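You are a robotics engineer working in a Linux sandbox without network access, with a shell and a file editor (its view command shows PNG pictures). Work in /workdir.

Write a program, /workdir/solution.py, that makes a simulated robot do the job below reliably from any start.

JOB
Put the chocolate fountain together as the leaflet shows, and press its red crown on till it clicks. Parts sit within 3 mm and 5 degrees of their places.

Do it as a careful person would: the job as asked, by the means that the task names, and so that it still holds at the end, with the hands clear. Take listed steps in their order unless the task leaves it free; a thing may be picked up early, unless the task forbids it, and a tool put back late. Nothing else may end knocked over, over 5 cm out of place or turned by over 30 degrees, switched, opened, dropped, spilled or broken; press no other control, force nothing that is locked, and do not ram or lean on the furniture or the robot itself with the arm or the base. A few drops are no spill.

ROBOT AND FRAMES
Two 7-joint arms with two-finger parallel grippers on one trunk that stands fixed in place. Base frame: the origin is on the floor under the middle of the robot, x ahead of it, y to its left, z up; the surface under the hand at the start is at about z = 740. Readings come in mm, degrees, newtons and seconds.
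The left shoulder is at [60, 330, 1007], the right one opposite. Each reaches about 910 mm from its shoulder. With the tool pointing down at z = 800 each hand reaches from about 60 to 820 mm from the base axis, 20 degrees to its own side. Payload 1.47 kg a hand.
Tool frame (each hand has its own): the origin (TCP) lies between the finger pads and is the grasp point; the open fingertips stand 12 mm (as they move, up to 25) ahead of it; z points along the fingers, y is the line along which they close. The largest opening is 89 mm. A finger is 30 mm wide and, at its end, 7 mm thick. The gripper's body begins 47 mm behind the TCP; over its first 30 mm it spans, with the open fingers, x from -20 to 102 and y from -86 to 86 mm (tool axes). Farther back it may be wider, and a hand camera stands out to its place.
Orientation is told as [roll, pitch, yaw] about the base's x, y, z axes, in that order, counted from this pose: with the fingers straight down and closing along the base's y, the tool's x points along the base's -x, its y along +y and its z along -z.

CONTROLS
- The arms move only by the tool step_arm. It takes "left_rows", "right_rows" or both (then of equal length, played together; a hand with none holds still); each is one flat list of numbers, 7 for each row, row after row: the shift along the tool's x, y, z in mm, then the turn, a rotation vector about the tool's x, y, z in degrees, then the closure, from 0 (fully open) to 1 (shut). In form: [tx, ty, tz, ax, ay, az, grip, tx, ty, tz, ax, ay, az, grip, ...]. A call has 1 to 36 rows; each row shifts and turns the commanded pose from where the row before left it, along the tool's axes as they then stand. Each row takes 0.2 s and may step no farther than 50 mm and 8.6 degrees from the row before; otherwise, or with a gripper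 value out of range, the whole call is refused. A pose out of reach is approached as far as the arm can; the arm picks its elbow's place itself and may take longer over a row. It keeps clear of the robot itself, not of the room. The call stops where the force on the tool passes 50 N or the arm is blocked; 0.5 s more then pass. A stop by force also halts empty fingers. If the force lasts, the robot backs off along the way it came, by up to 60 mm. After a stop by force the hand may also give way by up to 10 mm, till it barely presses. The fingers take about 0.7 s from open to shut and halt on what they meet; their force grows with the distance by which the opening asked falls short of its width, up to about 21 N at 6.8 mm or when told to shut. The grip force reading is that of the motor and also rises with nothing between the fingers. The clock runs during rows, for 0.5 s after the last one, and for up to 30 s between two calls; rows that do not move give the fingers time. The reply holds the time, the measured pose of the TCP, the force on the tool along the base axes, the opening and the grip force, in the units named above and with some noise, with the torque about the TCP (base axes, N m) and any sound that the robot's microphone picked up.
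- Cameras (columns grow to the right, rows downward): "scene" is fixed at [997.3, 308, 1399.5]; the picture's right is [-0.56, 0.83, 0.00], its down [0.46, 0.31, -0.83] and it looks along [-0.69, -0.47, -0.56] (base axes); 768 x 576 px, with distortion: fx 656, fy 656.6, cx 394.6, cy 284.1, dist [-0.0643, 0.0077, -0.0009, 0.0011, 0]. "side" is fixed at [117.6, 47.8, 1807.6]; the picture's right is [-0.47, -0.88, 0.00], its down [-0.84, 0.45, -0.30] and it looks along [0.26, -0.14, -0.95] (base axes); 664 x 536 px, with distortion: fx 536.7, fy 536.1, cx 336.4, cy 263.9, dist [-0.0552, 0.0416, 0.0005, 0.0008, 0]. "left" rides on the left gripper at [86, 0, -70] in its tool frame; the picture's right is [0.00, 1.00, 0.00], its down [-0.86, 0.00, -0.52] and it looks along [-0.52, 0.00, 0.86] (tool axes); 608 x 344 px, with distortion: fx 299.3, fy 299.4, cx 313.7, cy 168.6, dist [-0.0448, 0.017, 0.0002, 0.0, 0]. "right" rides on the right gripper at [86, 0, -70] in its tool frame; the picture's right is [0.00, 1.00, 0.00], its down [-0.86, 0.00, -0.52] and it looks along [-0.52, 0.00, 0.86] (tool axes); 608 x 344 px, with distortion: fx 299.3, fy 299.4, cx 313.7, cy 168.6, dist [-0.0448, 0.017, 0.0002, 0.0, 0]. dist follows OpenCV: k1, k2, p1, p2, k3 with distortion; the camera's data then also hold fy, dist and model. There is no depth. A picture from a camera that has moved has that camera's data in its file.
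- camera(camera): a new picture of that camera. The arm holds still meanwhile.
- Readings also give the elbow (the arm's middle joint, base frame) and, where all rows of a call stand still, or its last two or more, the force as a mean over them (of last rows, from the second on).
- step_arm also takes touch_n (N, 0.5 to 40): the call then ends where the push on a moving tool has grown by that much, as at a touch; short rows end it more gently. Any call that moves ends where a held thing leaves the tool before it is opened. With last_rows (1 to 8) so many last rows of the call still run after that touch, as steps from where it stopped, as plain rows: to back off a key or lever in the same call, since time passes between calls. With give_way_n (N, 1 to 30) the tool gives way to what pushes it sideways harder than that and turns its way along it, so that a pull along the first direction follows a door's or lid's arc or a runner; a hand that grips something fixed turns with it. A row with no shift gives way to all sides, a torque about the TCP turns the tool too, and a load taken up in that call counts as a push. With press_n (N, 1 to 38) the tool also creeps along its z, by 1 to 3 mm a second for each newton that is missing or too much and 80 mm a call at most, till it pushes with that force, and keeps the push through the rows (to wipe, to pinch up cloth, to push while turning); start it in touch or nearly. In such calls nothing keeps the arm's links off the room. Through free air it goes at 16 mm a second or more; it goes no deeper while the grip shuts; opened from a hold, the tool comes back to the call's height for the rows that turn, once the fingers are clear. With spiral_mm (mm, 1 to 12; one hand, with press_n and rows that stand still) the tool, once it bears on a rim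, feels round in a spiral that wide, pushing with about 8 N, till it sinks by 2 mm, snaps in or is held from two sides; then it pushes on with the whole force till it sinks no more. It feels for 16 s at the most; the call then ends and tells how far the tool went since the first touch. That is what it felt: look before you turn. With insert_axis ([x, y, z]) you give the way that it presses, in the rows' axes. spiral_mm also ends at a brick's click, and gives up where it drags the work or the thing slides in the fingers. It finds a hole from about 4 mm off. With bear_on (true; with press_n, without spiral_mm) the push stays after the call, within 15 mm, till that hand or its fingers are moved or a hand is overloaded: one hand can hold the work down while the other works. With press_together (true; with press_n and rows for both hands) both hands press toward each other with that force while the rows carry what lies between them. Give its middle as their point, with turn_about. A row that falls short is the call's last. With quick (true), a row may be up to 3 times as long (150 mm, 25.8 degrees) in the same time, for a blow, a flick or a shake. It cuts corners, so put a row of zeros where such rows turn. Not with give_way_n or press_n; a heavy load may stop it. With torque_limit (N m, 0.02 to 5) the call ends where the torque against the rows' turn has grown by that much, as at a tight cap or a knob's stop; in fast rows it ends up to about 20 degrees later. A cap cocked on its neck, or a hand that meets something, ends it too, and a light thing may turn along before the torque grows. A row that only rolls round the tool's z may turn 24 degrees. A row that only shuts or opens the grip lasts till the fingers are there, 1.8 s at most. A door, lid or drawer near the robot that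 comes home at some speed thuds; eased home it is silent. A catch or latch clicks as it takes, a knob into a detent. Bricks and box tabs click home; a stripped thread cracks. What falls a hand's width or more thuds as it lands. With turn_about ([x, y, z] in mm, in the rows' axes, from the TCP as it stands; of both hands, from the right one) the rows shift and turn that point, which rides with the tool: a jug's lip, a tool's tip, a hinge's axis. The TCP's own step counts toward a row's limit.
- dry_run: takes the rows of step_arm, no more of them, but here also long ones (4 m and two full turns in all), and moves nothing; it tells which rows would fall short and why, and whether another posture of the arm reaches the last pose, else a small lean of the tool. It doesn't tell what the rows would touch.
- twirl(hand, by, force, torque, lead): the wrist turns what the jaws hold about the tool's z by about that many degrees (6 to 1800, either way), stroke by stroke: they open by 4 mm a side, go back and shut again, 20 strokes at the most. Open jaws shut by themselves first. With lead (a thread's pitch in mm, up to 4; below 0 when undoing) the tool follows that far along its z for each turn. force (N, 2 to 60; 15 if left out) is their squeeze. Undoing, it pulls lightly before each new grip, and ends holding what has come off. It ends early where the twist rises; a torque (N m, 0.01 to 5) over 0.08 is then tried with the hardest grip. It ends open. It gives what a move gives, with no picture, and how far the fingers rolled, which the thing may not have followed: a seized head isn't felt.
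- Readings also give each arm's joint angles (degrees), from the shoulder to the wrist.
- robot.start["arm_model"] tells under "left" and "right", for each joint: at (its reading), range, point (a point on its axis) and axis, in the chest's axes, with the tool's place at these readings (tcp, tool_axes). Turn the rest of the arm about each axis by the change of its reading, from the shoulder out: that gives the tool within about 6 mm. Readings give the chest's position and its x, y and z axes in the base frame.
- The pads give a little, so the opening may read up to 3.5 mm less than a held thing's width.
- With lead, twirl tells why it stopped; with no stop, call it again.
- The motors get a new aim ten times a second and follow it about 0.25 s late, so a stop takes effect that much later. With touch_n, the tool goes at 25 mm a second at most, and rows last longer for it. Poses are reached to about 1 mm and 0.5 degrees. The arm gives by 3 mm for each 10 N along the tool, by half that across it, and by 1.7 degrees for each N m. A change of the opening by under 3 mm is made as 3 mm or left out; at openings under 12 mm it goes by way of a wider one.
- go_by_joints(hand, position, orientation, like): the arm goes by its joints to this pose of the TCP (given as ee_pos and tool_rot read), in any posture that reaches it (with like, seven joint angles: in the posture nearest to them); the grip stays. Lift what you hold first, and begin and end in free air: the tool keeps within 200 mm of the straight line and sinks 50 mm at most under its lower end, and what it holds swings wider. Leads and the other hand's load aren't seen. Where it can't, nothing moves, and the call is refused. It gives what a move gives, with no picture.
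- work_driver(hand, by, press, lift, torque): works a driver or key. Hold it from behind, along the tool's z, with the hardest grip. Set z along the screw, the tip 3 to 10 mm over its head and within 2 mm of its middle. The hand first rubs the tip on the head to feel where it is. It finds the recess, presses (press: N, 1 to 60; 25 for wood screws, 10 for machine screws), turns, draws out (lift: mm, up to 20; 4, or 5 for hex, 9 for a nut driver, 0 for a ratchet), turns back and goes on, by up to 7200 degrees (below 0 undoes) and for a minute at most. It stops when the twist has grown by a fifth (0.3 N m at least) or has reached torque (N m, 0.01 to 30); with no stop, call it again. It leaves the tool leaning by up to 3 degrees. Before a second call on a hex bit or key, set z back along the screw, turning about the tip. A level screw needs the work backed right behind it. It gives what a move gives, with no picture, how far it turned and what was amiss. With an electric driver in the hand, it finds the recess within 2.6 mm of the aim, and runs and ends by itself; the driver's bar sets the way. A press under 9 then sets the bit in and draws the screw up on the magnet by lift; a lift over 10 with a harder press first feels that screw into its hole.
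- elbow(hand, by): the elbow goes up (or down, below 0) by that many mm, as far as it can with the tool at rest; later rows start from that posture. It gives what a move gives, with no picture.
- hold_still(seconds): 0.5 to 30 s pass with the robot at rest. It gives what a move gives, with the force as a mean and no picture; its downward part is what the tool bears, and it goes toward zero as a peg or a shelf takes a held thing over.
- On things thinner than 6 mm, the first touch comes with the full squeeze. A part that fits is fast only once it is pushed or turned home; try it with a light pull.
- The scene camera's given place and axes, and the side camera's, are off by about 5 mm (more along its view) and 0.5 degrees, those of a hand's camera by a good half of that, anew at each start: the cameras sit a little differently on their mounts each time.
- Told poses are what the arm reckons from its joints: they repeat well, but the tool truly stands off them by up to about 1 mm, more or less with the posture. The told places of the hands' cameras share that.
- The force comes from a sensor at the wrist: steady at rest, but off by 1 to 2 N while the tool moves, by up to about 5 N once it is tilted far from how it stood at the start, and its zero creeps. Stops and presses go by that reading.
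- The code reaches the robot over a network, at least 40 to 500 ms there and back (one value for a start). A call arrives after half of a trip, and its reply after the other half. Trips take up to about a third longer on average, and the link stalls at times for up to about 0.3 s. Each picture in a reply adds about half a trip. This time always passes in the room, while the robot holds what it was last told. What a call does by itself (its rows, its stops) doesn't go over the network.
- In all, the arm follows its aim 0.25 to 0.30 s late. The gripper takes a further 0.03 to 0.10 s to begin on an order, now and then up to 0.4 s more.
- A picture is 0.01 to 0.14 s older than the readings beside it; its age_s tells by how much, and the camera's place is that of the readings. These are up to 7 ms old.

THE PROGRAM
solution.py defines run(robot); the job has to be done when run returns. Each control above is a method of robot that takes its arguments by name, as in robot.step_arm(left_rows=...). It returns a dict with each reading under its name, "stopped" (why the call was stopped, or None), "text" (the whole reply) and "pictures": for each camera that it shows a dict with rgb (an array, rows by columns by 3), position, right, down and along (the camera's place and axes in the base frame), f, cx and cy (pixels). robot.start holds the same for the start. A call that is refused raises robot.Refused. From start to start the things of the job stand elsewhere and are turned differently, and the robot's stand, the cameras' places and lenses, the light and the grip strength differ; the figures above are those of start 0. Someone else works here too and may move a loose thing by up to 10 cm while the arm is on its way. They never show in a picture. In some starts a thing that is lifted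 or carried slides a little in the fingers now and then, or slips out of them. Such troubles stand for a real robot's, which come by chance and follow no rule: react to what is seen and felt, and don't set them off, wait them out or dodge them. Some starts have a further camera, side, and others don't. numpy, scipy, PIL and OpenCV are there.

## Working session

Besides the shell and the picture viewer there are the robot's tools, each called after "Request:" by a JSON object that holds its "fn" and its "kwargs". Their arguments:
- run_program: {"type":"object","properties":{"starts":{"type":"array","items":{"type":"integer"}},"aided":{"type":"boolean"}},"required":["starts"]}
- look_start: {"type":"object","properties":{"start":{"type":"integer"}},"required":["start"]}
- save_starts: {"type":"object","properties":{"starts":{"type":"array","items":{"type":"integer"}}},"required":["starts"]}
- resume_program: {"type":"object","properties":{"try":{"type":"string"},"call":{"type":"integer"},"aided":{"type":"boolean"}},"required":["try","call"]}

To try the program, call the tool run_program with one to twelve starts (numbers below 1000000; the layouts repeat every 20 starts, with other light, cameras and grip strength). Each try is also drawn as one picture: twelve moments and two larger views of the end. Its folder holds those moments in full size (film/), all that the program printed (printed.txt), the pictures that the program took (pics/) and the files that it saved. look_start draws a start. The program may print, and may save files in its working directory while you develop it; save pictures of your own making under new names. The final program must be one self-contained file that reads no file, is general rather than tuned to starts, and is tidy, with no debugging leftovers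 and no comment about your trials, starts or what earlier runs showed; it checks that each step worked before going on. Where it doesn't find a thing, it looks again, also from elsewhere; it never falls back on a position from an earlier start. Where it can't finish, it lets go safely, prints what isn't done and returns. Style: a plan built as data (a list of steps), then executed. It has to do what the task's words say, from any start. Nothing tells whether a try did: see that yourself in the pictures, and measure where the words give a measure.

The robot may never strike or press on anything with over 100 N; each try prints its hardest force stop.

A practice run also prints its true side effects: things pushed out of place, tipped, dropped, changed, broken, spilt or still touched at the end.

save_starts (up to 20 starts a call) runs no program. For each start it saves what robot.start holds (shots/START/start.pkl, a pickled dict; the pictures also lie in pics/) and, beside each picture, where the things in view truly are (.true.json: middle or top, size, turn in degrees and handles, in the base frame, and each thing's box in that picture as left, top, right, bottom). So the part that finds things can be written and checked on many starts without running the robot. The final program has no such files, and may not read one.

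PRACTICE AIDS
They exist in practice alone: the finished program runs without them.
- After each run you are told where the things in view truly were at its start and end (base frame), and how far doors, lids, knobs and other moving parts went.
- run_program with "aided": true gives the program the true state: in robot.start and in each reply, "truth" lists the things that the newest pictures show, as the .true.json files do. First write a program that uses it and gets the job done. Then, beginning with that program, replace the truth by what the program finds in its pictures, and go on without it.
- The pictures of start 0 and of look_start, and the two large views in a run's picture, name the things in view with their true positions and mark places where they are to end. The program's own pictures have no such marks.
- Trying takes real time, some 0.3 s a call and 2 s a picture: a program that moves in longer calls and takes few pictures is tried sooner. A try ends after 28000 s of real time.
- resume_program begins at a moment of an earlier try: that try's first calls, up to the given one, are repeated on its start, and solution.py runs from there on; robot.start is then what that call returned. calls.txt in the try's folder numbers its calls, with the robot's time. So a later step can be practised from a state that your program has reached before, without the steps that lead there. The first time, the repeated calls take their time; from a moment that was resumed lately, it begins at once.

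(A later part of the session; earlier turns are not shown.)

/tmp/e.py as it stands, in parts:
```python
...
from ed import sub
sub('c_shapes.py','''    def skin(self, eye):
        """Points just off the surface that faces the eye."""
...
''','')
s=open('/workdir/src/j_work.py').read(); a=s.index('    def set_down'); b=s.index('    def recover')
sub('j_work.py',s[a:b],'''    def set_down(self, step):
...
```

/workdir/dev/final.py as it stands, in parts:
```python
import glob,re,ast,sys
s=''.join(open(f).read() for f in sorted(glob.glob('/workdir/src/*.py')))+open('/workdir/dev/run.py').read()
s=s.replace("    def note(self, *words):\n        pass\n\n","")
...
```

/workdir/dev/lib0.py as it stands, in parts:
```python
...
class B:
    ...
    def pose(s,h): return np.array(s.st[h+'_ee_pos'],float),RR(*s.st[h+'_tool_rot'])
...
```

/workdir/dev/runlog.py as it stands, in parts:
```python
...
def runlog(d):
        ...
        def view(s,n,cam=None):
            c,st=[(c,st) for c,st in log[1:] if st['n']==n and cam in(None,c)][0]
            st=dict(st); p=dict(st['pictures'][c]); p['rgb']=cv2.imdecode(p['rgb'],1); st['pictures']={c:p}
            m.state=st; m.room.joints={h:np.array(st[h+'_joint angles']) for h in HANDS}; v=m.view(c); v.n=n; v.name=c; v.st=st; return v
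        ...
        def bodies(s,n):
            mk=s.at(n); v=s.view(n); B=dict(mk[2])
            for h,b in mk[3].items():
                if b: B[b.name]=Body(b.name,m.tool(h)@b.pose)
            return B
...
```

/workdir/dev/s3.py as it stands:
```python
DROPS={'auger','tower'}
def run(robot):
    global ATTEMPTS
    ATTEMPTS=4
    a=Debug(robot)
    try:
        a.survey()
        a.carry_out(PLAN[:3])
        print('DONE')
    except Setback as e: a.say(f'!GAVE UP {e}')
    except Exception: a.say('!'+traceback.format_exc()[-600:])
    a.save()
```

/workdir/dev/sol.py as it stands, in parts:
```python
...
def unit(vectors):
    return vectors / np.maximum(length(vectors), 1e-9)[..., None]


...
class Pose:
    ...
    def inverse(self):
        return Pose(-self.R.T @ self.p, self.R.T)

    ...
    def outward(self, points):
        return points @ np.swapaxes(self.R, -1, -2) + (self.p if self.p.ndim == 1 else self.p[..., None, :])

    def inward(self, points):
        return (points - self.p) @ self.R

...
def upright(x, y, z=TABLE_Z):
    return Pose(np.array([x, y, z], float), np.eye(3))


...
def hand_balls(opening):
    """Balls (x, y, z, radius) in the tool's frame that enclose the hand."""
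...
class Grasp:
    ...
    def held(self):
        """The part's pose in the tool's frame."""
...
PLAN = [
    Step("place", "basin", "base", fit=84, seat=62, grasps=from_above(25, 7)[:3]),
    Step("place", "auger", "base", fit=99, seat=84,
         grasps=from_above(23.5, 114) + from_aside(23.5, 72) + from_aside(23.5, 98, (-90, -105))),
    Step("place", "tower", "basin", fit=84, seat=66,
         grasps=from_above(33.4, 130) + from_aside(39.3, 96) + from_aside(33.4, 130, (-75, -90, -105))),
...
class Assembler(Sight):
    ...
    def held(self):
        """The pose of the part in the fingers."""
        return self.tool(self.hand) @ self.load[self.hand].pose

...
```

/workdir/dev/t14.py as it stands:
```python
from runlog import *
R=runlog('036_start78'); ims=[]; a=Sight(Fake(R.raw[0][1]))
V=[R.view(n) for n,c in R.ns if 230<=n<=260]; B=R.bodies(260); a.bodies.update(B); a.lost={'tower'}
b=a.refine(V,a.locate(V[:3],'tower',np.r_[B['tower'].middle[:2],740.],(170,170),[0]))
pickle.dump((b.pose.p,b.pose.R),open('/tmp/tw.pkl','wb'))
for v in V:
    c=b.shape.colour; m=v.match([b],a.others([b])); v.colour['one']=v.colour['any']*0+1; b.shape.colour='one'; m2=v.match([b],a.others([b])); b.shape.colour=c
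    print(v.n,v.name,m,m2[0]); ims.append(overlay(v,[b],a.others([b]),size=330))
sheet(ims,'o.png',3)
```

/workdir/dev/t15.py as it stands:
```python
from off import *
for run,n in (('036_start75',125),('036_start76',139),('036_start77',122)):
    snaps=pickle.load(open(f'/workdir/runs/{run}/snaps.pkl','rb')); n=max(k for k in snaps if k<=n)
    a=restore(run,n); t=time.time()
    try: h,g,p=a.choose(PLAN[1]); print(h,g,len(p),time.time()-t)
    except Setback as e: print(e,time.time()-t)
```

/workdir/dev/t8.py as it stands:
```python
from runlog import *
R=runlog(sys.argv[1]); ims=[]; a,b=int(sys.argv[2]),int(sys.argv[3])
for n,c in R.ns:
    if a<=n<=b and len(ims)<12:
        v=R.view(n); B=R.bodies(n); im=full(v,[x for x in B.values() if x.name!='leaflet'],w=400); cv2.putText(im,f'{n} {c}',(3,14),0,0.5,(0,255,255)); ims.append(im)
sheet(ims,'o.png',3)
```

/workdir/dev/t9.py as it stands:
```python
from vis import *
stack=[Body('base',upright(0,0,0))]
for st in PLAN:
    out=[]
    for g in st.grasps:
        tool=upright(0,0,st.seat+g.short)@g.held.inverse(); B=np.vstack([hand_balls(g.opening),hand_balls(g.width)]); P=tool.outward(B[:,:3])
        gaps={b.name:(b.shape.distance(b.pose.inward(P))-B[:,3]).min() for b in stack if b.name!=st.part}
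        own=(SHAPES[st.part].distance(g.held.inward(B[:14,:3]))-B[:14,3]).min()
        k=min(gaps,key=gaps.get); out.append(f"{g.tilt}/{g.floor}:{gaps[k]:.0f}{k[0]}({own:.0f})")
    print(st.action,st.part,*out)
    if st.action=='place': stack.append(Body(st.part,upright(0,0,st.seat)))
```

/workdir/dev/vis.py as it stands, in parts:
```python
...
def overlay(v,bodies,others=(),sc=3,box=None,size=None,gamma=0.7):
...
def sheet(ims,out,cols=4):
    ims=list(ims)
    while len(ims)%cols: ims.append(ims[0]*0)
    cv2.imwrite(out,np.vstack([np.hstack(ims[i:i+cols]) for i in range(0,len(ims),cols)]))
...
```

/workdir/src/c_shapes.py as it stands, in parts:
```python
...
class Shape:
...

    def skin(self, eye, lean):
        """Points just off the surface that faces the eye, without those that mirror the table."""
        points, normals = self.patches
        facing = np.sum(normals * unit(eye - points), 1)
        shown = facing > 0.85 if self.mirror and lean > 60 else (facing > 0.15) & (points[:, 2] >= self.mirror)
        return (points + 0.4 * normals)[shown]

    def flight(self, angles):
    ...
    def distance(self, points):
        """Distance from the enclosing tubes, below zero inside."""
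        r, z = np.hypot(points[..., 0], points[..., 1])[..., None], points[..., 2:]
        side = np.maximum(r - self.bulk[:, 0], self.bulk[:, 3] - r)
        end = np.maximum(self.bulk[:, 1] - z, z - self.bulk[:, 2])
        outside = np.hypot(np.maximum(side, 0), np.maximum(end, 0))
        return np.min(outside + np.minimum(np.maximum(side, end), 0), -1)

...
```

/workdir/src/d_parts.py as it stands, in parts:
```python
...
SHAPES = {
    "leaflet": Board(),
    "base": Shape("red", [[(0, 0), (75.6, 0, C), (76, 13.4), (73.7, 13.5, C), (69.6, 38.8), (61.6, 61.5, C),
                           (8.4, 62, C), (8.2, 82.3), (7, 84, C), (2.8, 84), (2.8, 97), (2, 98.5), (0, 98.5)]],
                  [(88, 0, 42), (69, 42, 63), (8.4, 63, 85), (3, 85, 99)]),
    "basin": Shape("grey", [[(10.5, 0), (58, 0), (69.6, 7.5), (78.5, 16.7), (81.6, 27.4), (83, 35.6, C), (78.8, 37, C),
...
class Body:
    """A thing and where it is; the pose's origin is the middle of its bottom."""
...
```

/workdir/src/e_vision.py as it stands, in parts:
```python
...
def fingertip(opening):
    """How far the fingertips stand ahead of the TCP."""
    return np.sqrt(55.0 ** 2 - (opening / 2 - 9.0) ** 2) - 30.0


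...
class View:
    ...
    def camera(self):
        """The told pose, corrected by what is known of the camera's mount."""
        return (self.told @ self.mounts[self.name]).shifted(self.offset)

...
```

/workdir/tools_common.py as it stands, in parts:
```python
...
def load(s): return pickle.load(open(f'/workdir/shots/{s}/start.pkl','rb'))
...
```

```bash
cd /workdir/dev && cat > ed.py <<'E'
import os,glob
def sub(f,a,b,n=1):
    fs=[g for g in sorted(glob.glob('/workdir/src/*.py')) if a in open(g).read()]
    g=os.path.join('/workdir/src',f); g=g if g in fs else fs[0] if len(fs)==1 else None
    assert g,(f,fs,a); s=open(g).read(); open(g,'w').write(s.replace(a,b) if n==0 else s.replace(a,b,n))
E
python - <<'E'
s=open('/tmp/e.py').read(); a=s.index("sub('c_shapes.py'"); b=s.index("sub('c_shapes.py'",a+5)
open('/tmp/e.py','w').write(s[:a]+s[b:])
E
python /tmp/e.py; cd ..; bash dev/mk2.sh dev/dbg.py dev/inj.py dev/s3.py; cd dev; python t14.py; python t15.py
```

```text
238 left (array([0.48]), array([0.99])) [0.48]
240 left (array([0.17]), array([0.99])) [0.17]
245 left (array([0.33]), array([0.99])) [0.33]
252 left (array([0.49]), array([0.99])) [0.49]
254 left (array([0.43]), array([0.99])) [0.43]
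260 left (array([0.38]), array([0.99])) [0.38]
left Grasp(width=23.5, floor=-5, tilt=-90, cost=615, short=0.0) 5 0.7030105590820312
left Grasp(width=23.5, floor=45, tilt=-105, cost=450, short=0.0) 5 0.5718870162963867
left Grasp(width=23.5, floor=-5, tilt=-90, cost=615, short=0.0) 5 0.8549997806549072
```

```bash
cd /workdir/dev && python - <<'E'
from ed import sub
sub('c_shapes.py','''    def skin(self, eye, lean):
        """Points just off the surface that faces the eye, without those that mirror the table."""
        points, normals = self.patches
        facing = np.sum(normals * unit(eye - points), 1)
        shown = facing > 0.85 if self.mirror and lean > 60 else (facing > 0.15) & (points[:, 2] >= self.mirror)
        return (points + 0.4 * normals)[shown]
''','''    def skin(self, eye, up):
        """Points just off the surface that faces the eye, without those that mirror the table."""
        points, normals = self.patches
        plain = normals @ up > 0.8 if self.mirror and up[2] < 0.5 else points[:, 2] >= self.mirror
        return (points + 0.4 * normals)[plain & (np.sum(normals * unit(eye - points), 1) > 0.15)]
''')
sub('d_parts.py','def skin(self, eye, lean):','def skin(self, eye, up):')
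sub('e_vision.py','self.camera.p), body.pose.lean))','self.camera.p), body.pose.R[2]))')
E
cd ..; bash dev/mk2.sh dev/dbg.py dev/inj.py dev/s3.py; cd dev; python t14.py; python - <<'E'
from vis import *
stack=[Body('base',upright(0,0,0)),Body('basin',upright(0,0,62))]
for st in PLAN[1:3]:
    out=[]
    for g in st.grasps[4:]:
        tool=upright(0,0,st.seat+g.short)@g.held.inverse(); B=np.vstack([hand_balls(g.opening),hand_balls(g.width)]); P=tool.outward(B[:,:3])
        gaps=min((b.shape.distance(b.pose.inward(P))-B[:,3]).min() for b in stack)
        own=(SHAPES[st.part].distance(g.held.inward(B[:14,:3]))-B[:14,3]).min()
        pad=g.held.inward(np.array([[x,0,z] for x in(-15,15) for z in(fingertip(g.width),0)]))
        out.append(f"{g.tilt}/{g.floor}:{gaps:.0f}({own:.0f}) z{pad[:,2].min():.0f}-{pad[:,2].max():.0f} x{pad[::2,0].round()}")
    print(st.part,*out,sep='\n')
E
```

```text
238 left (array([0.47]), array([0.99])) [0.47]
240 left (array([0.62]), array([0.99])) [0.62]
245 left (array([0.33]), array([0.99])) [0.33]
252 left (array([0.51]), array([0.99])) [0.51]
254 left (array([0.42]), array([0.99])) [0.42]
260 left (array([0.37]), array([0.99])) [0.37]
auger
-75/72:54(53) z72-107 x[-0. -8.]
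-60/72:60(47) z72-110 x[ 7. -8.]
-90/72:22(52) z72-102 x[-8. -8.]
-105/72:-4(53) z66-101 x[-8. -0.]
75/72:19(53) z72-107 x[8. 0.]
-75/98:77(53) z98-133 x[-0. -8.]
-60/98:86(49) z98-136 x[ 7. -8.]
-90/98:44(52) z98-128 x[-8. -8.]
-105/98:13(53) z92-127 x[-8. -0.]
75/98:33(53) z98-133 x[8. 0.]
-75/45:32(52) z45-80 x[-0. -8.]
-60/45:34(36) z45-83 x[ 7. -8.]
-90/45:7(52) z45-75 x[-8. -8.]
-105/45:-4(53) z39-74 x[-8. -0.]
75/45:18(53) z45-80 x[8. 0.]
-75/20:12(43) z20-55 x[-0. -8.]
-60/20:14(23) z20-58 x[ 7. -8.]
-90/20:-3(52) z20-50 x[-8. -8.]
-105/20:-19(53) z14-49 x[-8. -0.]
75/20:12(53) z20-55 x[8. 0.]
-75/115:93(54) z115-150 x[-0. -8.]
-60/115:103(56) z115-153 x[ 7. -8.]
-90/115:60(52) z115-145 x[-8. -8.]
-105/115:29(53) z109-144 x[-8. -0.]
75/115:45(54) z115-150 x[8. 0.]
-75/-5:-6(42) z-5-30 x[-0. -8.]
-60/-5:1(13) z-5-33 x[ 7. -8.]
-90/-5:-20(52) z-5-25 x[-8. -8.]
-105/-5:-18(54) z-11-24 x[-8. -0.]
75/-5:-6(53) z-5-30 x[8. 0.]
tower
-75/96:58(44) z96-131 x[-0. -8.]
-60/96:68(41) z96-134 x[ 7. -8.]
-90/96:26(42) z96-126 x[-8. -8.]
-105/96:-2(41) z90-125 x[-8. -0.]
75/96:20(44) z96-131 x[8. 0.]
-75/64:31(41) z64-99 x[-0. -8.]
-60/64:40(36) z64-102 x[ 7. -8.]
-90/64:6(39) z64-94 x[-8. -8.]
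-105/64:-5(37) z58-93 x[-8. -0.]
75/64:16(41) z64-99 x[8. 0.]
-75/130:90(48) z130-165 x[-0. -8.]
-60/130:100(48) z130-168 x[ 7. -8.]
-90/130:57(46) z130-160 x[-8. -8.]
-105/130:26(44) z124-159 x[-8. -0.]
75/130:43(48) z130-165 x[8. 0.]
-75/30:10(35) z30-65 x[-0. -8.]
-60/30:18(10) z30-67 x[ 7. -8.]
-90/30:-11(35) z30-60 x[-8. -8.]
-105/30:-22(36) z24-59 x[-8. -0.]
75/30:10(36) z30-65 x[8. 0.]
-75/0:-19(32) z0-35 x[-0. -8.]
-60/0:-7(6) z-0-37 x[ 7. -8.]
-90/0:-23(35) z-0-30 x[-8. -8.]
-105/0:-16(37) z-6-29 x[-8. -0.]
75/0:-19(36) z0-35 x[8. 0.]
```

```bash
cd /workdir/dev && python - <<'E'
from ed import sub
sub('g_plan.py','(39.3, 96), (45.3, 64)','(39.3, 97), (45.3, 65)')
E
cd ..; sed -i 's/ATTEMPTS=4/ATTEMPTS=6/' dev/s3.py; bash dev/mk2.sh dev/dbg.py dev/inj.py dev/s3.py; python -c "import solution"
```

```text
(no output)
```

Request:
{"fn": "run_program", "kwargs": {"starts": [75,76,77,78], "aided": true}}

```text
start 75: the program ran to its end; ended at 503 s after 293 calls; force stops 0; side effects: none; picture: runs/037_start75/film.png
truly, at the start (base frame, mm): fountain base middle [483.0, 6.0, 789.0], turned -93.0 degrees; fountain basin middle [422.0, 251.0, 758.0], turned -5.0 degrees; fountain auger middle [647.0, 143.0, 827.0], turned -94.0 degrees; fountain tower middle [637.0, -16.0, 820.0], turned -2.0 degrees; large fountain tier middle [440.0, -179.0, 757.0], turned -63.0 degrees; middle fountain tier middle [414.0, -358.0, 755.0], turned -150.0 degrees; small fountain tier middle [600.0, -220.0, 754.0], turned -111.0 degrees; auger guide middle [548.0, -354.0, 756.0], turned 57.0 degrees; fountain crown middle [354.0, -12.0, 755.0], turned 2.0 degrees
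truly, at the end (base frame, mm): fountain base middle [483.0, 6.0, 789.0], turned -93.0 degrees; fountain basin middle [483.0, 6.0, 821.0], turned -4.0 degrees; fountain auger middle [483.0, 6.0, 901.0], turned -176.0 degrees; fountain tower middle [483.0, 7.0, 886.0], turned 118.0 degrees; large fountain tier middle [440.0, -179.0, 757.0], turned -63.0 degrees; middle fountain tier middle [414.0, -358.0, 755.0], turned -150.0 degrees; small fountain tier middle [600.0, -220.0, 754.0], turned -111.0 degrees; auger guide middle [548.0, -354.0, 756.0], turned 57.0 degrees; fountain crown middle [354.0, -12.0, 755.0], turned 2.0 degrees; drying peg middle [648.0, 143.0, 752.0], turned -94.0 degrees; fountain leaflet middle [813.0, -239.0, 873.0], turned -83.0 degrees
!95 INJECTED drop of auger
Trying again: injected.
!113 195s fallen auger [778.1 81.6 752.3] 90.0 0.43 err [0.13 1.6 0.25] tilt 90
!113 195s fallen auger [778.1 81.7 752.3] 89.8 0.41 err [0.05 1.7 0.32] tilt 90
!187 INJECTED drop of tower
Trying again: injected.
!209 348s fallen tower [580.9 72.0 764.2] 90.4 0.43 err [0.89 0.03 -0.77] tilt 90
!224 393s fallen tower [580.8 72.2 764.3] 90.5 0.47 err [0.78 0.17 -0.68] tilt 90
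DONE

start 76: the program ran to its end; ended at 758 s after 362 calls; force stops 0; side effects: none; picture: runs/037_start76/film.png
truly, at the start (base frame, mm): fountain base middle [451.0, -14.0, 789.0], turned -91.0 degrees; fountain basin middle [365.0, 243.0, 758.0], turned -56.0 degrees; fountain auger middle [608.0, 220.0, 827.0], turned -87.0 degrees; fountain tower middle [646.0, 59.0, 820.0], turned -33.0 degrees; large fountain tier middle [346.0, -174.0, 757.0], turned -94.0 degrees; middle fountain tier middle [357.0, -367.0, 755.0], turned 93.0 degrees; small fountain tier middle [539.0, -149.0, 754.0], turned -91.0 degrees; auger guide middle [518.0, -356.0, 756.0], turned 127.0 degrees; fountain crown middle [519.0, -270.0, 755.0], turned -75.0 degrees; drying peg middle [608.0, 220.0, 752.0], turned -87.0 degrees; fountain leaflet middle [734.0, -213.0, 873.0], turned -83.0 degrees
truly, at the end (base frame, mm): fountain base middle [497.0, 74.0, 789.0], turned -91.0 degrees; fountain basin middle [496.0, 74.0, 821.0], turned -55.0 degrees; fountain auger middle [498.0, 74.0, 901.0], turned -33.0 degrees; fountain tower middle [496.0, 73.0, 886.0], turned 176.0 degrees; large fountain tier middle [346.0, -174.0, 757.0], turned -94.0 degrees; middle fountain tier middle [357.0, -367.0, 755.0], turned 93.0 degrees; small fountain tier middle [539.0, -149.0, 754.0], turned -91.0 degrees; auger guide middle [518.0, -356.0, 756.0], turned 127.0 degrees; fountain crown middle [519.0, -270.0, 755.0], turned -75.0 degrees; drying peg middle [609.0, 220.0, 752.0], turned -87.0 degrees; fountain leaflet middle [734.0, -213.0, 873.0], turned -83.0 degrees
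!95 INJECTED drop of auger
Trying again: injected.
!111 209s fallen auger [773.0 247.6 751.1] 89.9 0.42 err [0.04 -0.40 -0.94] tilt 90
!117 233s fallen auger [773.3 246.8 751.6] 89.7 0.42 err [0.27 -1.2 -0.36] tilt 90
!196 INJECTED drop of tower
Trying again: injected.
!209 372s fallen tower [488.8 87.7 780.2] 115.7 0.21 err [-77.2 -68.3 15.2] tilt 90
!209 372s fallen tower [713.4 254.1 887.2] 89.5 0.18 err [147.4 98.1 122.2] tilt 90
!228 427s fallen tower [362.4 396.6 789.2] 67.4 0.23 err [-203.6 240.6 24.2] tilt 90
Trying again: the tower can't be found.
!248 490s fallen tower [491.2 77.6 775.9] 67.2 0.33 err [-74.8 -78.4 10.9] tilt 90
!261 534s fallen tower [487.5 81.9 778.5] 110.7 0.22 err [-78.5 -74.1 13.5] tilt 90
!261 534s fallen tower [712.2 258.3 866.5] 86.9 0.25 err [146.2 102.3 101.5] tilt 90
!269 575s fallen tower [713.5 256.0 873.5] 91.3 0.03 err [147.5 100.0 108.5] tilt 90
!295 616s fallen tower [566.6 154.6 763.6] 90.5 0.47 err [0.55 -1.4 -1.4] tilt 90
!301 650s fallen tower [566.1 154.1 763.9] 90.5 0.41 err [0.14 -1.9 -1.1] tilt 90
DONE

start 77: the program ran to its end; ended at 636 s after 336 calls; force stops 0; side effects: none; picture: runs/037_start77/film.png
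truly, at the start (base frame, mm): fountain base middle [332.0, 22.0, 789.0], turned 91.0 degrees; fountain basin middle [294.0, 229.0, 758.0], turned -97.0 degrees; fountain auger middle [481.0, 134.0, 827.0], turned -110.0 degrees; fountain tower middle [583.0, 96.0, 820.0], turned 150.0 degrees; large fountain tier middle [537.0, -56.0, 757.0], turned 58.0 degrees; middle fountain tier middle [313.0, -403.0, 755.0], turned -19.0 degrees; small fountain tier middle [474.0, -449.0, 754.0], turned -27.0 degrees; auger guide middle [541.0, -323.0, 756.0], turned 129.0 degrees; fountain crown middle [398.0, -193.0, 755.0], turned 156.0 degrees; drying peg middle [481.0, 134.0, 752.0], turned -110.0 degrees; fountain leaflet middle [749.0, -214.0, 873.0], turned -90.0 degrees
truly, at the end (base frame, mm): fountain base middle [332.0, 22.0, 789.0], turned 91.0 degrees; fountain basin middle [332.0, 21.0, 821.0], turned -97.0 degrees; fountain auger middle [332.0, 21.0, 901.0], turned -152.0 degrees; fountain tower middle [332.0, 22.0, 886.0], turned -10.0 degrees; large fountain tier middle [537.0, -56.0, 757.0], turned 58.0 degrees; middle fountain tier middle [313.0, -403.0, 755.0], turned -19.0 degrees; small fountain tier middle [474.0, -449.0, 754.0], turned -27.0 degrees; auger guide middle [541.0, -323.0, 756.0], turned 129.0 degrees; fountain crown middle [398.0, -193.0, 755.0], turned 156.0 degrees; drying peg middle [481.0, 134.0, 752.0], turned -110.0 degrees; fountain leaflet middle [749.0, -214.0, 873.0], turned -90.0 degrees
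!95 INJECTED drop of auger
Trying again: injected.
!111 222s fallen auger [599.5 21.8 749.6] 91.0 0.43 err [0.50 -1.2 -2.4] tilt 90
!124 262s fallen auger [599.1 21.8 751.8] 89.4 0.45 err [0.10 -1.2 -0.16] tilt 90
!206 INJECTED drop of tower
Trying again: injected.
!223 420s fallen tower [709.7 139.5 764.6] 90.4 0.50 err [-0.33 -0.46 -0.41] tilt 90
!238 468s fallen tower [709.9 139.5 764.5] 90.6 0.48 err [-0.06 -0.54 -0.52] tilt 90
DONE

start 78: the program ran to its end; ended at 1026 s after 586 calls; force stops 0; side effects: fountain auger is still touched; picture: runs/037_start78/film.png
truly, at the start (base frame, mm): fountain base middle [393.0, 22.0, 789.0], turned -90.0 degrees; fountain basin middle [353.0, 252.0, 758.0], turned -13.0 degrees; fountain auger middle [583.0, 184.0, 827.0], turned -92.0 degrees; fountain tower middle [578.0, 37.0, 820.0], turned 61.0 degrees; large fountain tier middle [361.0, -157.0, 757.0], turned -94.0 degrees; middle fountain tier middle [391.0, -352.0, 755.0], turned 99.0 degrees; small fountain tier middle [582.0, -79.0, 754.0], turned 176.0 degrees; auger guide middle [517.0, -175.0, 756.0], turned 2.0 degrees; fountain crown middle [574.0, -272.0, 755.0], turned -77.0 degrees; drying peg middle [583.0, 184.0, 752.0], turned -92.0 degrees; fountain leaflet middle [764.0, -221.0, 873.0], turned -96.0 degrees
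truly, at the end (base frame, mm): fountain base middle [394.0, 22.0, 789.0], turned -90.0 degrees; fountain basin middle [393.0, 23.0, 821.0], turned -49.0 degrees; fountain auger middle [394.0, 25.0, 967.0], turned -126.0 degrees; fountain tower middle [578.0, 37.0, 820.0], turned 61.0 degrees; large fountain tier middle [361.0, -157.0, 757.0], turned -94.0 degrees; middle fountain tier middle [391.0, -352.0, 755.0], turned 99.0 degrees; small fountain tier middle [582.0, -79.0, 754.0], turned 176.0 degrees; auger guide middle [517.0, -175.0, 756.0], turned 2.0 degrees; fountain crown middle [574.0, -272.0, 755.0], turned -77.0 degrees; drying peg middle [583.0, 183.0, 752.0], turned -92.0 degrees; fountain leaflet middle [764.0, -221.0, 873.0], turned -96.0 degrees
!59 step_arm STOP stopped in row 5 (left hand): the held thing left the tool; the commanded pose is now the measured one
Trying again: the basin has left the fingers.
!108 INJECTED drop of auger
Trying again: injected.
!122 252s fallen auger [535.1 41.5 752.8] 89.7 0.45 err [0.07 0.47 0.77] tilt 90
!135 294s fallen auger [535.1 41.1 752.4] 89.6 0.45 err [0.11 0.10 0.42] tilt 90
Trying again: the auger won't go down.
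Trying again: the auger won't go down.
Trying again: the auger won't go down.
Trying again: the auger won't go down.
Trying again: the auger won't go down.
!GAVE UP 6 attempts to place the auger have failed
```

```bash
cd /workdir; sed -n '/INJECTED/,$p' runs/037_start78/notes.txt | grep -v -E "check|again" | cut -c1-170 | head -75
```

```text
!108 INJECTED drop of auger
!108 RECOVER injected
109 224s slipped auger [573.5 154.5 809.7]
!122 252s fallen auger [535.1 41.5 752.8] 89.7 0.45 err [0.07 0.47 0.77] tilt 90
!135 294s fallen auger [535.1 41.1 752.4] 89.6 0.45 err [0.11 0.10 0.42] tilt 90
135 294s choose auger left -90
143 310s confirm auger [559.6 113.1 755.0] 0.45 err [24.6 72.1]
145 315s confirm auger [560.1 112.5 753.2] 0.43 err [25.1 71.5]
147 318s confirm auger [559.9 112.5 752.7] 0.48 err [24.9 71.5]
148 320s at grip [0.06 0.12 -0.15]
149 321s closed 22.8 [0.00 -0.10 0.10]
151 324s slide auger [-0.04 0.39 -0.22]
151 324s load auger 0.54 91.1 err [-0.69 -1.2 0.15] tilt 90
151 324s carry None 189.2
172 349s slide auger [0.19 0.04 0.33]
172 349s find stack 0.58 [0.00 1.4 0.00]
172 349s stack base [394.6 23.2 740.0] ([0.13 0.39 0.53] [0.84 1.9 1.1]) err [1.6 1.2]
172 349s load auger 0.48 0.85 err [1.1 0.31 1.4] tilt 1
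173 bring auger by [ -0.6   1.7 -12.4] miss [-0.  -0.1  0.4] lean 0.38 
175 bring auger by [ 0.1  0.  -7.8] miss [ 0.2 -0.2  7.4] lean 0.41 STOP
175 356s gate [0.20 -0.23 10.4] [0.00 0.00 0.00]
176 bring auger by [ -0.2   0.2 -14.4] miss [ 0.2 -0.  14.3] lean 0.53 STOP
179 358s slide auger [0.07 -0.20 0.14]
179 358s find stack 0.54 [0.00 0.00 0.00]
179 358s stack base [394.0 23.1 740.0] ([-0.30 0.35 0.51] [-0.11 1.2 0.18]) err [1.0 1.1]
179 358s load auger 0.43 0.22 err [0.30 0.70 1.3] tilt 0
179 358s lower [0.71 -0.10 25.3] [-0.30 0.90 0.60]
180 363s feel [0.00 -0.50 -0.00] [-48.0 -61.0 0.00] 109.7
182 bring auger by [-1.3 -0.4  0.7] miss [-0.4 -0.1  0.6] lean 0.19 
182 365s gate [-1.0 -0.37 3.6] [-0.59 -0.27 0.00]
183 bring auger by [ 0.4  0.1 -7.6] miss [-0.1  0.2  4.3] lean 0.15 STOP
183 368s lower [-0.74 -0.06 26.0] [-0.20 0.80 1.2]
184 370s feel [-0.20 0.10 0.00] [22.5 38.2 -0.00] 109.6
186 bring auger by [0.9 0.1 0.9] miss [-0.4 -0.6  0.7] lean 0.81 
186 373s gate [-0.44 -1.00 3.7] [-0.03 -0.38 0.00]
187 bring auger by [ 0.4  0.6 -7.7] miss [ 0.  -0.5  5.4] lean 0.72 STOP
187 375s lower [-0.03 -0.89 27.0] [-0.20 0.60 0.60]
188 377s feel [-0.30 0.00 0.00] [118.1 12.3 -0.00] 110.4
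190 bring auger by [0.3 0.8 0.6] miss [-1.1  0.2 -0.1] lean 0.32 
190 379s gate [-0.27 0.74 2.9] [0.85 0.52 0.00]
191 bring auger by [ 1.1 -0.2 -6.9] miss [-0.8  0.3  3.8] lean 0.32 STOP
191 382s lower [0.03 0.84 26.2] [-0.60 0.80 0.90]
192 384s feel [-0.70 0.20 0.00] [103.2 41.2 -0.00] 109.7
194 bring auger by [ 0.2 -0.7  1.2] miss [ 0.3 -0.1 -0.2] lean 0.33 
194 387s gate [0.84 0.12 2.8] [0.50 0.23 0.00]
195 bring auger by [-0.3  0.1 -6.8] miss [0.2 0.1 4.6] lean 0.22 STOP
195 389s lower [0.65 0.34 26.3] [-0.40 0.60 0.50]
196 392s feel [-0.50 0.10 0.00] [21.7 24.8 -0.00] 109.9
201 394s slide auger [-0.72 -0.66 -1.4]
201 394s find stack 0.59 [0.00 0.00 0.00]
201 394s stack base [394.1 23.2 740.0] ([-0.32 1.0 -0.32] [-0.41 0.88 -1.0]) err [1.1 1.2]
201 394s load auger 0.54 1.09 err [0.75 0.88 -0.19] tilt 1
202 bring auger by [ 0.6  0.3 -8.9] miss [ 0.3 -0.3 -0.2] lean 0.18 
202 399s gate [0.91 -0.62 2.8] [0.57 -0.36 0.00]
203 bring auger by [-0.3  0.3 -6.8] miss [0.7 0.3 1. ] lean 0.16 STOP
206 402s slide auger [-0.07 -0.05 0.15]
206 402s find stack 0.55 [0.70 0.00 0.00]
206 402s stack base [394.6 23.4 740.0] ([0.02 1.9 -1.1] [0.04 0.96 -1.1]) err [1.6 1.4]
206 402s load auger 0.47 0.26 err [0.51 0.51 -0.01] tilt 1
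206 402s lower [0.89 -0.20 23.0] [-0.20 0.40 0.00]
207 407s feel [-0.50 -0.20 0.00] [17.1 2.6 -0.00] 107.0
209 bring auger by [-1.   0.8  0.7] miss [-0.1 -0.   0.3] lean 0.37 
209 410s gate [-0.32 0.67 3.3] [-0.19 0.71 0.00]
210 bring auger by [ 0.1  0.  -7.3] miss [-0.3 -0.3  4.6] lean 0.26 STOP
210 412s lower [-0.49 0.37 23.6] [-0.10 0.70 0.60]
211 414s feel [-0.40 0.00 0.00] [10.1 3.6 -0.00] 107.3
213 bring auger by [-0.  -1.2  0.8] miss [-0.3  1.3 -1.1] lean 0.34 
213 417s gate [-0.66 0.58 1.9] [-0.37 -0.70 0.00]
214 bring auger by [ 0.3 -1.3 -5.9] miss [ 0.  -0.4  4. ] lean 0.30 STOP
214 419s lower [-0.32 -1.1 23.3] [0.30 0.40 0.50]
215 421s feel [0.20 -0.30 -0.00] [25.0 -69.7 0.00] 107.4
217 bring auger by [1.4 0.5 0.9] miss [ 0.1 -0.  -0.8] lean 0.30 
217 424s gate [1.1 -0.29 2.2] [1.00 -0.27 0.00]
218 bring auger by [-0.1  0.  -6.2] miss [-0.  -0.2  3.9] lean 0.20 STOP
218 426s lower [0.99 -0.51 23.3] [-0.10 0.50 0.90]
```

```bash
cd /workdir; sed -n '/INJECTED drop of tower/,$p' runs/037_start76/notes.txt | cut -c1-170 | head -50;  sed -n '/INJECTED drop of tower/,$p' runs/037_start77/notes.txt | grep -v -E "check|again" | cut -c1-170 | head -50
```

```text
!196 INJECTED drop of tower
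!196 RECOVER injected
197 354s slipped tower [569.5 138.8 819.1]
201 360s again tower [503.4 142.5 740.0] 0.08 err [-62.6 -13.5]
204 364s again tower [617.1 297.2 740.0] 0.10 err [51.1 141.2]
209 372s again tower [591.9 35.1 740.0] 0.08 err [25.9 -120.9]
!209 372s fallen tower [488.8 87.7 780.2] 115.7 0.21 err [-77.2 -68.3 15.2] tilt 90
!209 372s fallen tower [713.4 254.1 887.2] 89.5 0.18 err [147.4 98.1 122.2] tilt 90
228 427s again tower [221.8 338.7 740.0] 0.13 err [-344.2 182.7]
!228 427s fallen tower [362.4 396.6 789.2] 67.4 0.23 err [-203.6 240.6 24.2] tilt 90
!228 RECOVER the tower can't be found
237 471s again tower [424.4 68.2 740.0] 0.19 err [-141.6 -87.8]
243 481s again tower [592.4 36.0 740.0] 0.14 err [26.4 -120.0]
248 490s again tower [592.3 36.1 740.0] 0.11 err [26.3 -119.9]
!248 490s fallen tower [491.2 77.6 775.9] 67.2 0.33 err [-74.8 -78.4 10.9] tilt 90
!261 534s fallen tower [487.5 81.9 778.5] 110.7 0.22 err [-78.5 -74.1 13.5] tilt 90
!261 534s fallen tower [712.2 258.3 866.5] 86.9 0.25 err [146.2 102.3 101.5] tilt 90
!269 575s fallen tower [713.5 256.0 873.5] 91.3 0.03 err [147.5 100.0 108.5] tilt 90
295 616s again tower [687.6 -67.6 740.0] 0.12 err [121.6 -223.6]
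!295 616s fallen tower [566.6 154.6 763.6] 90.5 0.47 err [0.55 -1.4 -1.4] tilt 90
!301 650s fallen tower [566.1 154.1 763.9] 90.5 0.41 err [0.14 -1.9 -1.1] tilt 90
301 650s check small tier [539.2 -149.9 740.0] 0.54 478.6 err [0.21 -0.93]
301 650s choose tower left -75
308 662s confirm tower [617.5 94.4 763.6] 0.65 err [51.5 -61.6]
308 662s check tower [617.5 94.4 763.6] 0.57 228.9 err [51.5 -61.6]
310 666s confirm tower [617.7 94.1 764.5] 0.66 err [51.7 -61.9]
310 666s check tower [617.7 94.1 764.5] 0.58 169.8 err [51.7 -61.9]
312 669s confirm tower [617.3 93.9 764.9] 0.64 err [51.3 -62.1]
312 669s check tower [617.3 93.9 764.9] 0.56 152.6 err [51.3 -62.1]
313 670s at grip [-0.68 -0.03 -0.07]
314 672s closed 39.6 [-0.60 -0.10 0.00]
316 674s slide tower [0.73 0.50 0.21]
316 674s load tower 0.70 89.8 err [-0.41 -0.33 0.58] tilt 90
316 674s carry 56.5 124.6
346 715s slide tower [3.4 0.09 -12.2]
346 715s find stack 0.70 [0.00 0.00 0.00]
346 715s stack basin [495.7 73.5 802.0] ([1.4 1.1 0.46] [0.22 1.1 0.07]) err [-0.28 -0.53]
346 715s load tower 0.60 0.60 err [-1.5 -0.87 -1.2] tilt 1
347 bring tower by [-2.4  0.5  1.2] miss [ 0.6  1.  -0.1] lean 0.21 
351 bring tower by [  -0.4   -0.9 -153.6] miss [3.9 0.4 4.5] lean 0.30 
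354 742s slide tower [-0.59 -0.18 0.04]
354 742s find stack 0.75 [-0.70 -1.4 0.00]
354 742s stack basin [495.8 73.5 802.0] ([1.1 0.18 1.5] [0.54 1.0 0.40]) err [-0.18 -0.54]
354 742s load tower 0.64 0.59 err [-0.25 -0.35 0.42] tilt 1
355 bring tower by [ -3.1  -0.4 -11.4] miss [ 0.6 -0.4 -0.4] lean 0.35 
355 745s gate [0.61 -0.36 2.6] [0.00 0.00 0.00]
356 bring tower by [-0.6  0.4 -6.6] miss [ 0.8 -0.9 -0. ] lean 0.38 
357 bring tower by [ -0.8   0.9 -16. ] miss [ 0.4 -1.   2. ] lean 0.47 STOP
357 752s lower [0.42 -0.97 0.03] [0.30 -0.10 0.40]
362 757s find stack 0.74 [-0.70 -0.70 0.00]
!206 INJECTED drop of tower
!206 RECOVER injected
207 393s slipped tower [691.0 119.5 817.5]
!223 420s fallen tower [709.7 139.5 764.6] 90.4 0.50 err [-0.33 -0.46 -0.41] tilt 90
!238 468s fallen tower [709.9 139.5 764.5] 90.6 0.48 err [-0.06 -0.54 -0.52] tilt 90
238 468s choose tower left -105
241 473s confirm tower [634.5 112.1 764.6] 0.51 err [-75.5 -27.9]
243 478s confirm tower [634.4 112.5 763.6] 0.60 err [-75.6 -27.5]
245 480s confirm tower [634.6 112.7 764.8] 0.52 err [-75.4 -27.3]
246 482s at grip [0.45 -0.13 0.33]
247 484s closed 40.0 [0.70 0.30 -0.40]
249 486s slide tower [-2.7 -0.24 0.25]
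249 486s load tower 0.57 90.7 err [-1.0 -0.60 -0.71] tilt 91
249 486s carry 127.5 315.1
296 550s slide tower [-20.0 -19.0 2.7]
296 550s find stack 0.66 [0.70 0.00 0.00]
296 550s stack basin [331.9 20.8 802.0] ([-0.55 -0.98 -0.18] [1.8 0.75 1.5]) err [-0.09 -0.24]
296 550s load tower 0.55 12.9 err [-0.29 -0.85 -0.09] tilt 13
297 bring tower by [ 21.1  19.  -14.9] miss [-0.4  0.7  0.2] lean 0.31 
301 bring tower by [   0.4   -0.5 -154.3] miss [ 2.4  2.  -0.4] lean 0.31 
304 578s slide tower [-0.14 0.05 0.08]
304 578s find stack 0.68 [0.00 0.70 0.00]
304 578s stack basin [332.3 20.5 802.0] ([-0.12 -1.1 -0.39] [1.7 0.42 1.0]) err [0.28 -0.45]
304 578s load tower 0.54 0.42 err [0.72 -1.3 -0.37] tilt 0
305 bring tower by [-1.8 -2.1 -6.6] miss [ 0.5 -0.1 -0.6] lean 0.38 
305 582s gate [0.49 -0.09 2.4] [0.00 0.00 0.00]
306 bring tower by [-0.5  0.1 -6.4] miss [ 1.1 -0.2  3.7] lean 0.35 STOP
306 584s lower [1.1 -0.16 17.7] [1.4 -1.6 1.4]
307 587s feel [0.00 0.10 0.00] [-25.7 -14.2 0.00] 83.6
309 bring tower by [-1.8 -0.2  0.4] miss [-1.  -0.4 -0.1] lean 0.32 
309 589s gate [-1.7 -0.52 2.9] [-0.75 -0.09 0.00]
310 bring tower by [ 1.   0.4 -6.9] miss [-0.8 -0.4  4. ] lean 0.33 STOP
310 592s lower [-1.5 -0.47 17.6] [1.7 -1.1 1.6]
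311 594s feel [0.00 0.40 0.00] [10.9 -53.5 0.00] 83.6
313 bring tower by [ 1.2 -1.1 -0.5] miss [ 1.  -0.1  0.1] lean 0.45 
313 596s gate [0.66 -1.3 3.1] [-0.37 -1.3 0.00]
314 bring tower by [-1.   0.  -7.1] miss [ 0.4 -0.3  3.8] lean 0.40 STOP
314 599s lower [-0.01 -1.6 17.4] [1.7 -1.7 1.3]
315 601s feel [0.20 0.20 0.00] [-37.1 -24.0 0.00] 83.4
317 bring tower by [-0.7  0.4 -0.3] miss [0.3 0.2 0.5] lean 0.27 
317 603s gate [-0.32 -0.54 3.5] [-0.59 -0.79 0.00]
318 bring tower by [-0.3 -0.2 -7.5] miss [-0.6 -0.1  4. ] lean 0.26 STOP
318 606s lower [-1.2 -0.86 17.4] [1.5 -1.6 1.0]
319 609s feel [0.00 0.20 0.00] [-26.0 -67.9 0.00] 83.4
321 bring tower by [-0.5 -1.1  0.3] miss [ 0.3 -0.2  0.3] lean 0.25 
321 611s gate [-1.4 -2.1 3.3] [-1.7 -1.9 0.00]
322 bring tower by [-0.3  0.2 -7.3] miss [0.6 0.1 3.9] lean 0.20 STOP
322 613s lower [-1.1 -1.7 17.3] [1.2 -1.5 0.70]
323 615s feel [-0.10 0.30 0.00] [-23.7 -36.7 0.00] 83.3
328 618s slide tower [-0.02 -0.21 -0.02]
```

```bash
cd /workdir; sed -n '173,182p' runs/037_start78/calls.txt | cut -c1-330; cd dev; python - <<'E'
from runlog import *
R=runlog('037_start78'); ims=[]
for n in (177,178,179,204,205,206):
    v=R.view(n); B=R.bodies(n); ims.append(overlay(v,[B['auger'],B['basin']],list(B.values()),size=400))
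    print(n,v.name,np.round(v.st['left_joint angles']),v.st['left_contact_force'],v.st['left_ee_pos'],v.st['left_tool_rot'])
sheet(ims,'o.png',3)
print(pickle.load(open('/workdir/runs/037_start78/snaps.pkl','rb'))[179]['grasp'])
E
```

```text
173 353.6 s step_arm
174 355.1 s step_arm
175 356.4 s step_arm
176 357.9 s step_arm
177 358.3 s camera
178 359.0 s camera
179 359.6 s camera
180 363.1 s step_arm
181 364.3 s step_arm
182 365.4 s step_arm
177 left [  -4.   52.   21.   94.   46.  102. -143.] [-0.3, 0.9, 0.6] [408.1, 33.7, 859.0] [-11.7, 88.6, 27.0]
178 right [  -4.   52.   21.   94.   46.  102. -143.] [-0.3, 0.9, 0.6] [408.1, 33.7, 859.0] [-11.7, 88.6, 27.0]
179 scene [  -4.   52.   21.   94.   46.  102. -143.] [-0.3, 0.9, 0.6] [408.1, 33.7, 859.0] [-11.7, 88.6, 27.0]
204 left [  -5.   52.   22.   94.   45.  102. -143.] [-0.2, 0.4, 0.0] [409.4, 34.5, 858.3] [-3.6, 88.4, 34.8]
205 right [  -5.   52.   22.   94.   45.  102. -143.] [-0.2, 0.4, 0.0] [409.4, 34.5, 858.3] [-3.6, 88.4, 34.8]
206 scene [  -5.   52.   22.   94.   45.  102. -143.] [-0.2, 0.4, 0.0] [409.4, 34.5, 858.3] [-3.6, 88.4, 34.8]
(23.5, -5, -90, 615, 0.0)
```

View /workdir/dev/o.png

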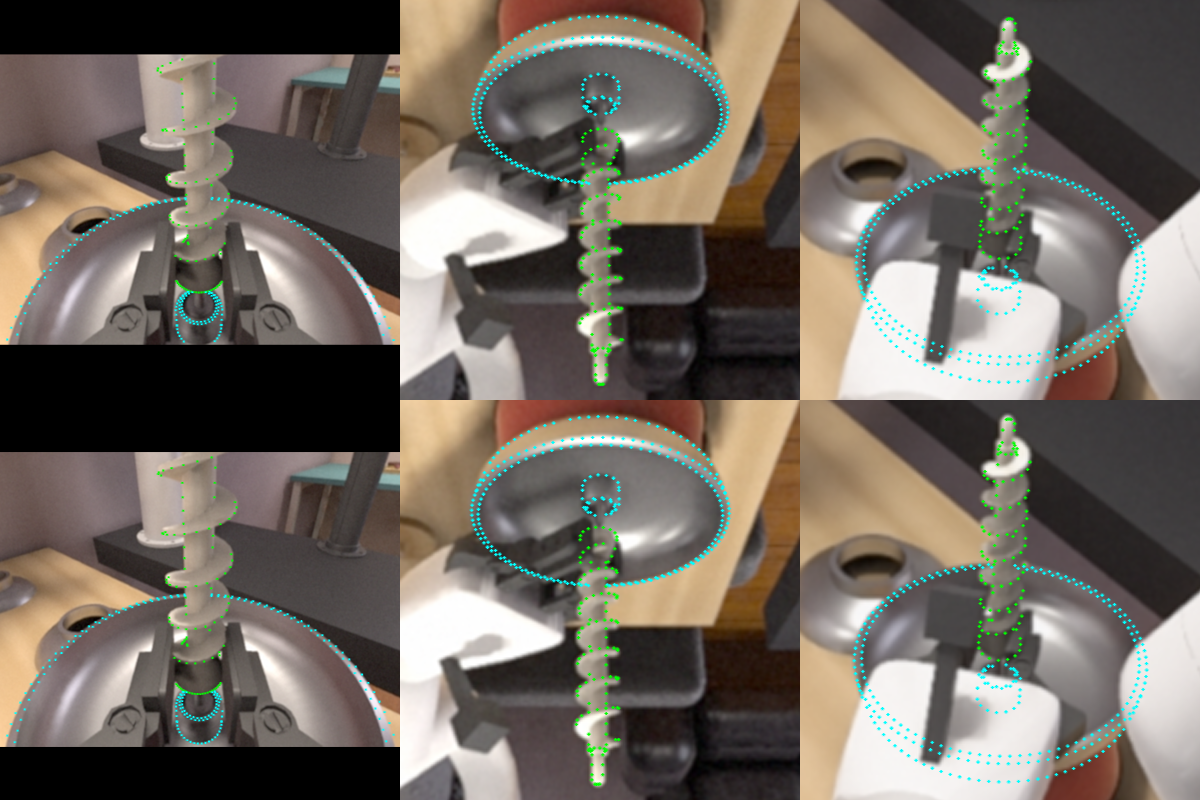

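```bash
cd /workdir/dev; python t9.py | cut -c1-260
```

```text
place basin 0/7:4b(54) 15/7:4b(38) 30/7:4b(24)
place auger 0/114:100b(32) 15/114:101b(34) 30/114:101b(37) 45/114:101b(42) -75/72:54b(53) -60/72:60b(47) -90/72:22b(52) -105/72:-4b(53) 75/72:19b(53) -75/98:77b(53) -60/98:86b(49) -90/98:44b(52) -105/98:13b(53) 75/98:33b(53) -75/45:32b(52) -60/45:34b(36) -90/4
place tower 0/130:5a(41) 15/130:5a(42) 30/130:5a(39) 45/130:5a(38) -75/97:8a(44) -60/97:8a(41) -90/97:8a(42) -105/97:-2b(41) 75/97:8a(44) -75/65:11a(41) -60/65:11a(37) -90/65:6b(39) -105/65:-5b(37) 75/65:11a(41) -75/130:5a(48) -60/130:5a(48) -90/130:5a(46) -10
place large tier 45/23:4t(47) 0/23:4a(58) 20/23:7t(58)
place middle tier 0/20:3a(59) 15/20:4t(60) 30/20:4t(55) 45/20:4t(49)
place small tier 0/17:4t(60) 15/17:5t(60) 30/17:5t(56) 45/17:5t(51)
place crown 0/14:12t(53) 15/14:12t(53) 30/14:13t(48) 45/14:13t(42)
press crown 0/30:20t(70) 15/30:21t(71) 30/30:22t(66) 45/30:22t(58)
place guide 0/18:4c(57) 15/18:5c(58) 30/18:5c(57) 45/18:6c(56) -75/18:5c(60) -60/18:5c(64) -90/18:4c(46) -105/18:-3c(41) 75/18:5c(60)
```

```bash
cd /workdir; grep -n -E "base|MOVED|RECOVER" runs/037_start76/notes.txt | cut -c1-150 | head -30; cd dev; python t8.py 037_start76 197 228
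```

```text
2:23 34s survey base [450.4 -16.5 740.0] 0.71 err [-0.58 -2.5]
11:28 73s check base [450.2 -15.1 740.0] 0.62 230.6 err [-0.77 -1.1]
13:33 MOVED base [451.0, -14.0, 789.0] -> [497.0, 74.0, 789.0] tilt 0
15:33 81s check base [450.2 -15.1 740.0] 0.01 250.3 err [-46.8 -89.1]
19:41 93s again base [495.6 71.8 740.0] 0.59 err [-1.4 -2.2]
20:41 93s confirm base [497.2 71.4 740.0] 0.69 err [0.25 -2.6]
23:41 93s check base [497.2 71.4 740.0] 0.61 456.4 err [0.25 -2.6]
28:44 97s check base [497.2 71.4 740.0] 0.54 233.7 err [0.25 -2.6]
30:49 105s check base [497.2 71.4 740.0] 0.57 254.5 err [0.25 -2.6]
48:70 136s stack base [495.6 72.5 740.0] ([0.56 -0.67 1.7] [0.28 0.88 0.65]) err [-1.4 -1.5]
73:!95 RECOVER injected
97:161 291s stack base [496.5 73.9 740.0] ([1.1 1.5 1.4] [0.67 1.9 0.30]) err [-0.47 -0.09]
119:!196 RECOVER injected
128:!228 RECOVER the tower can't be found
```

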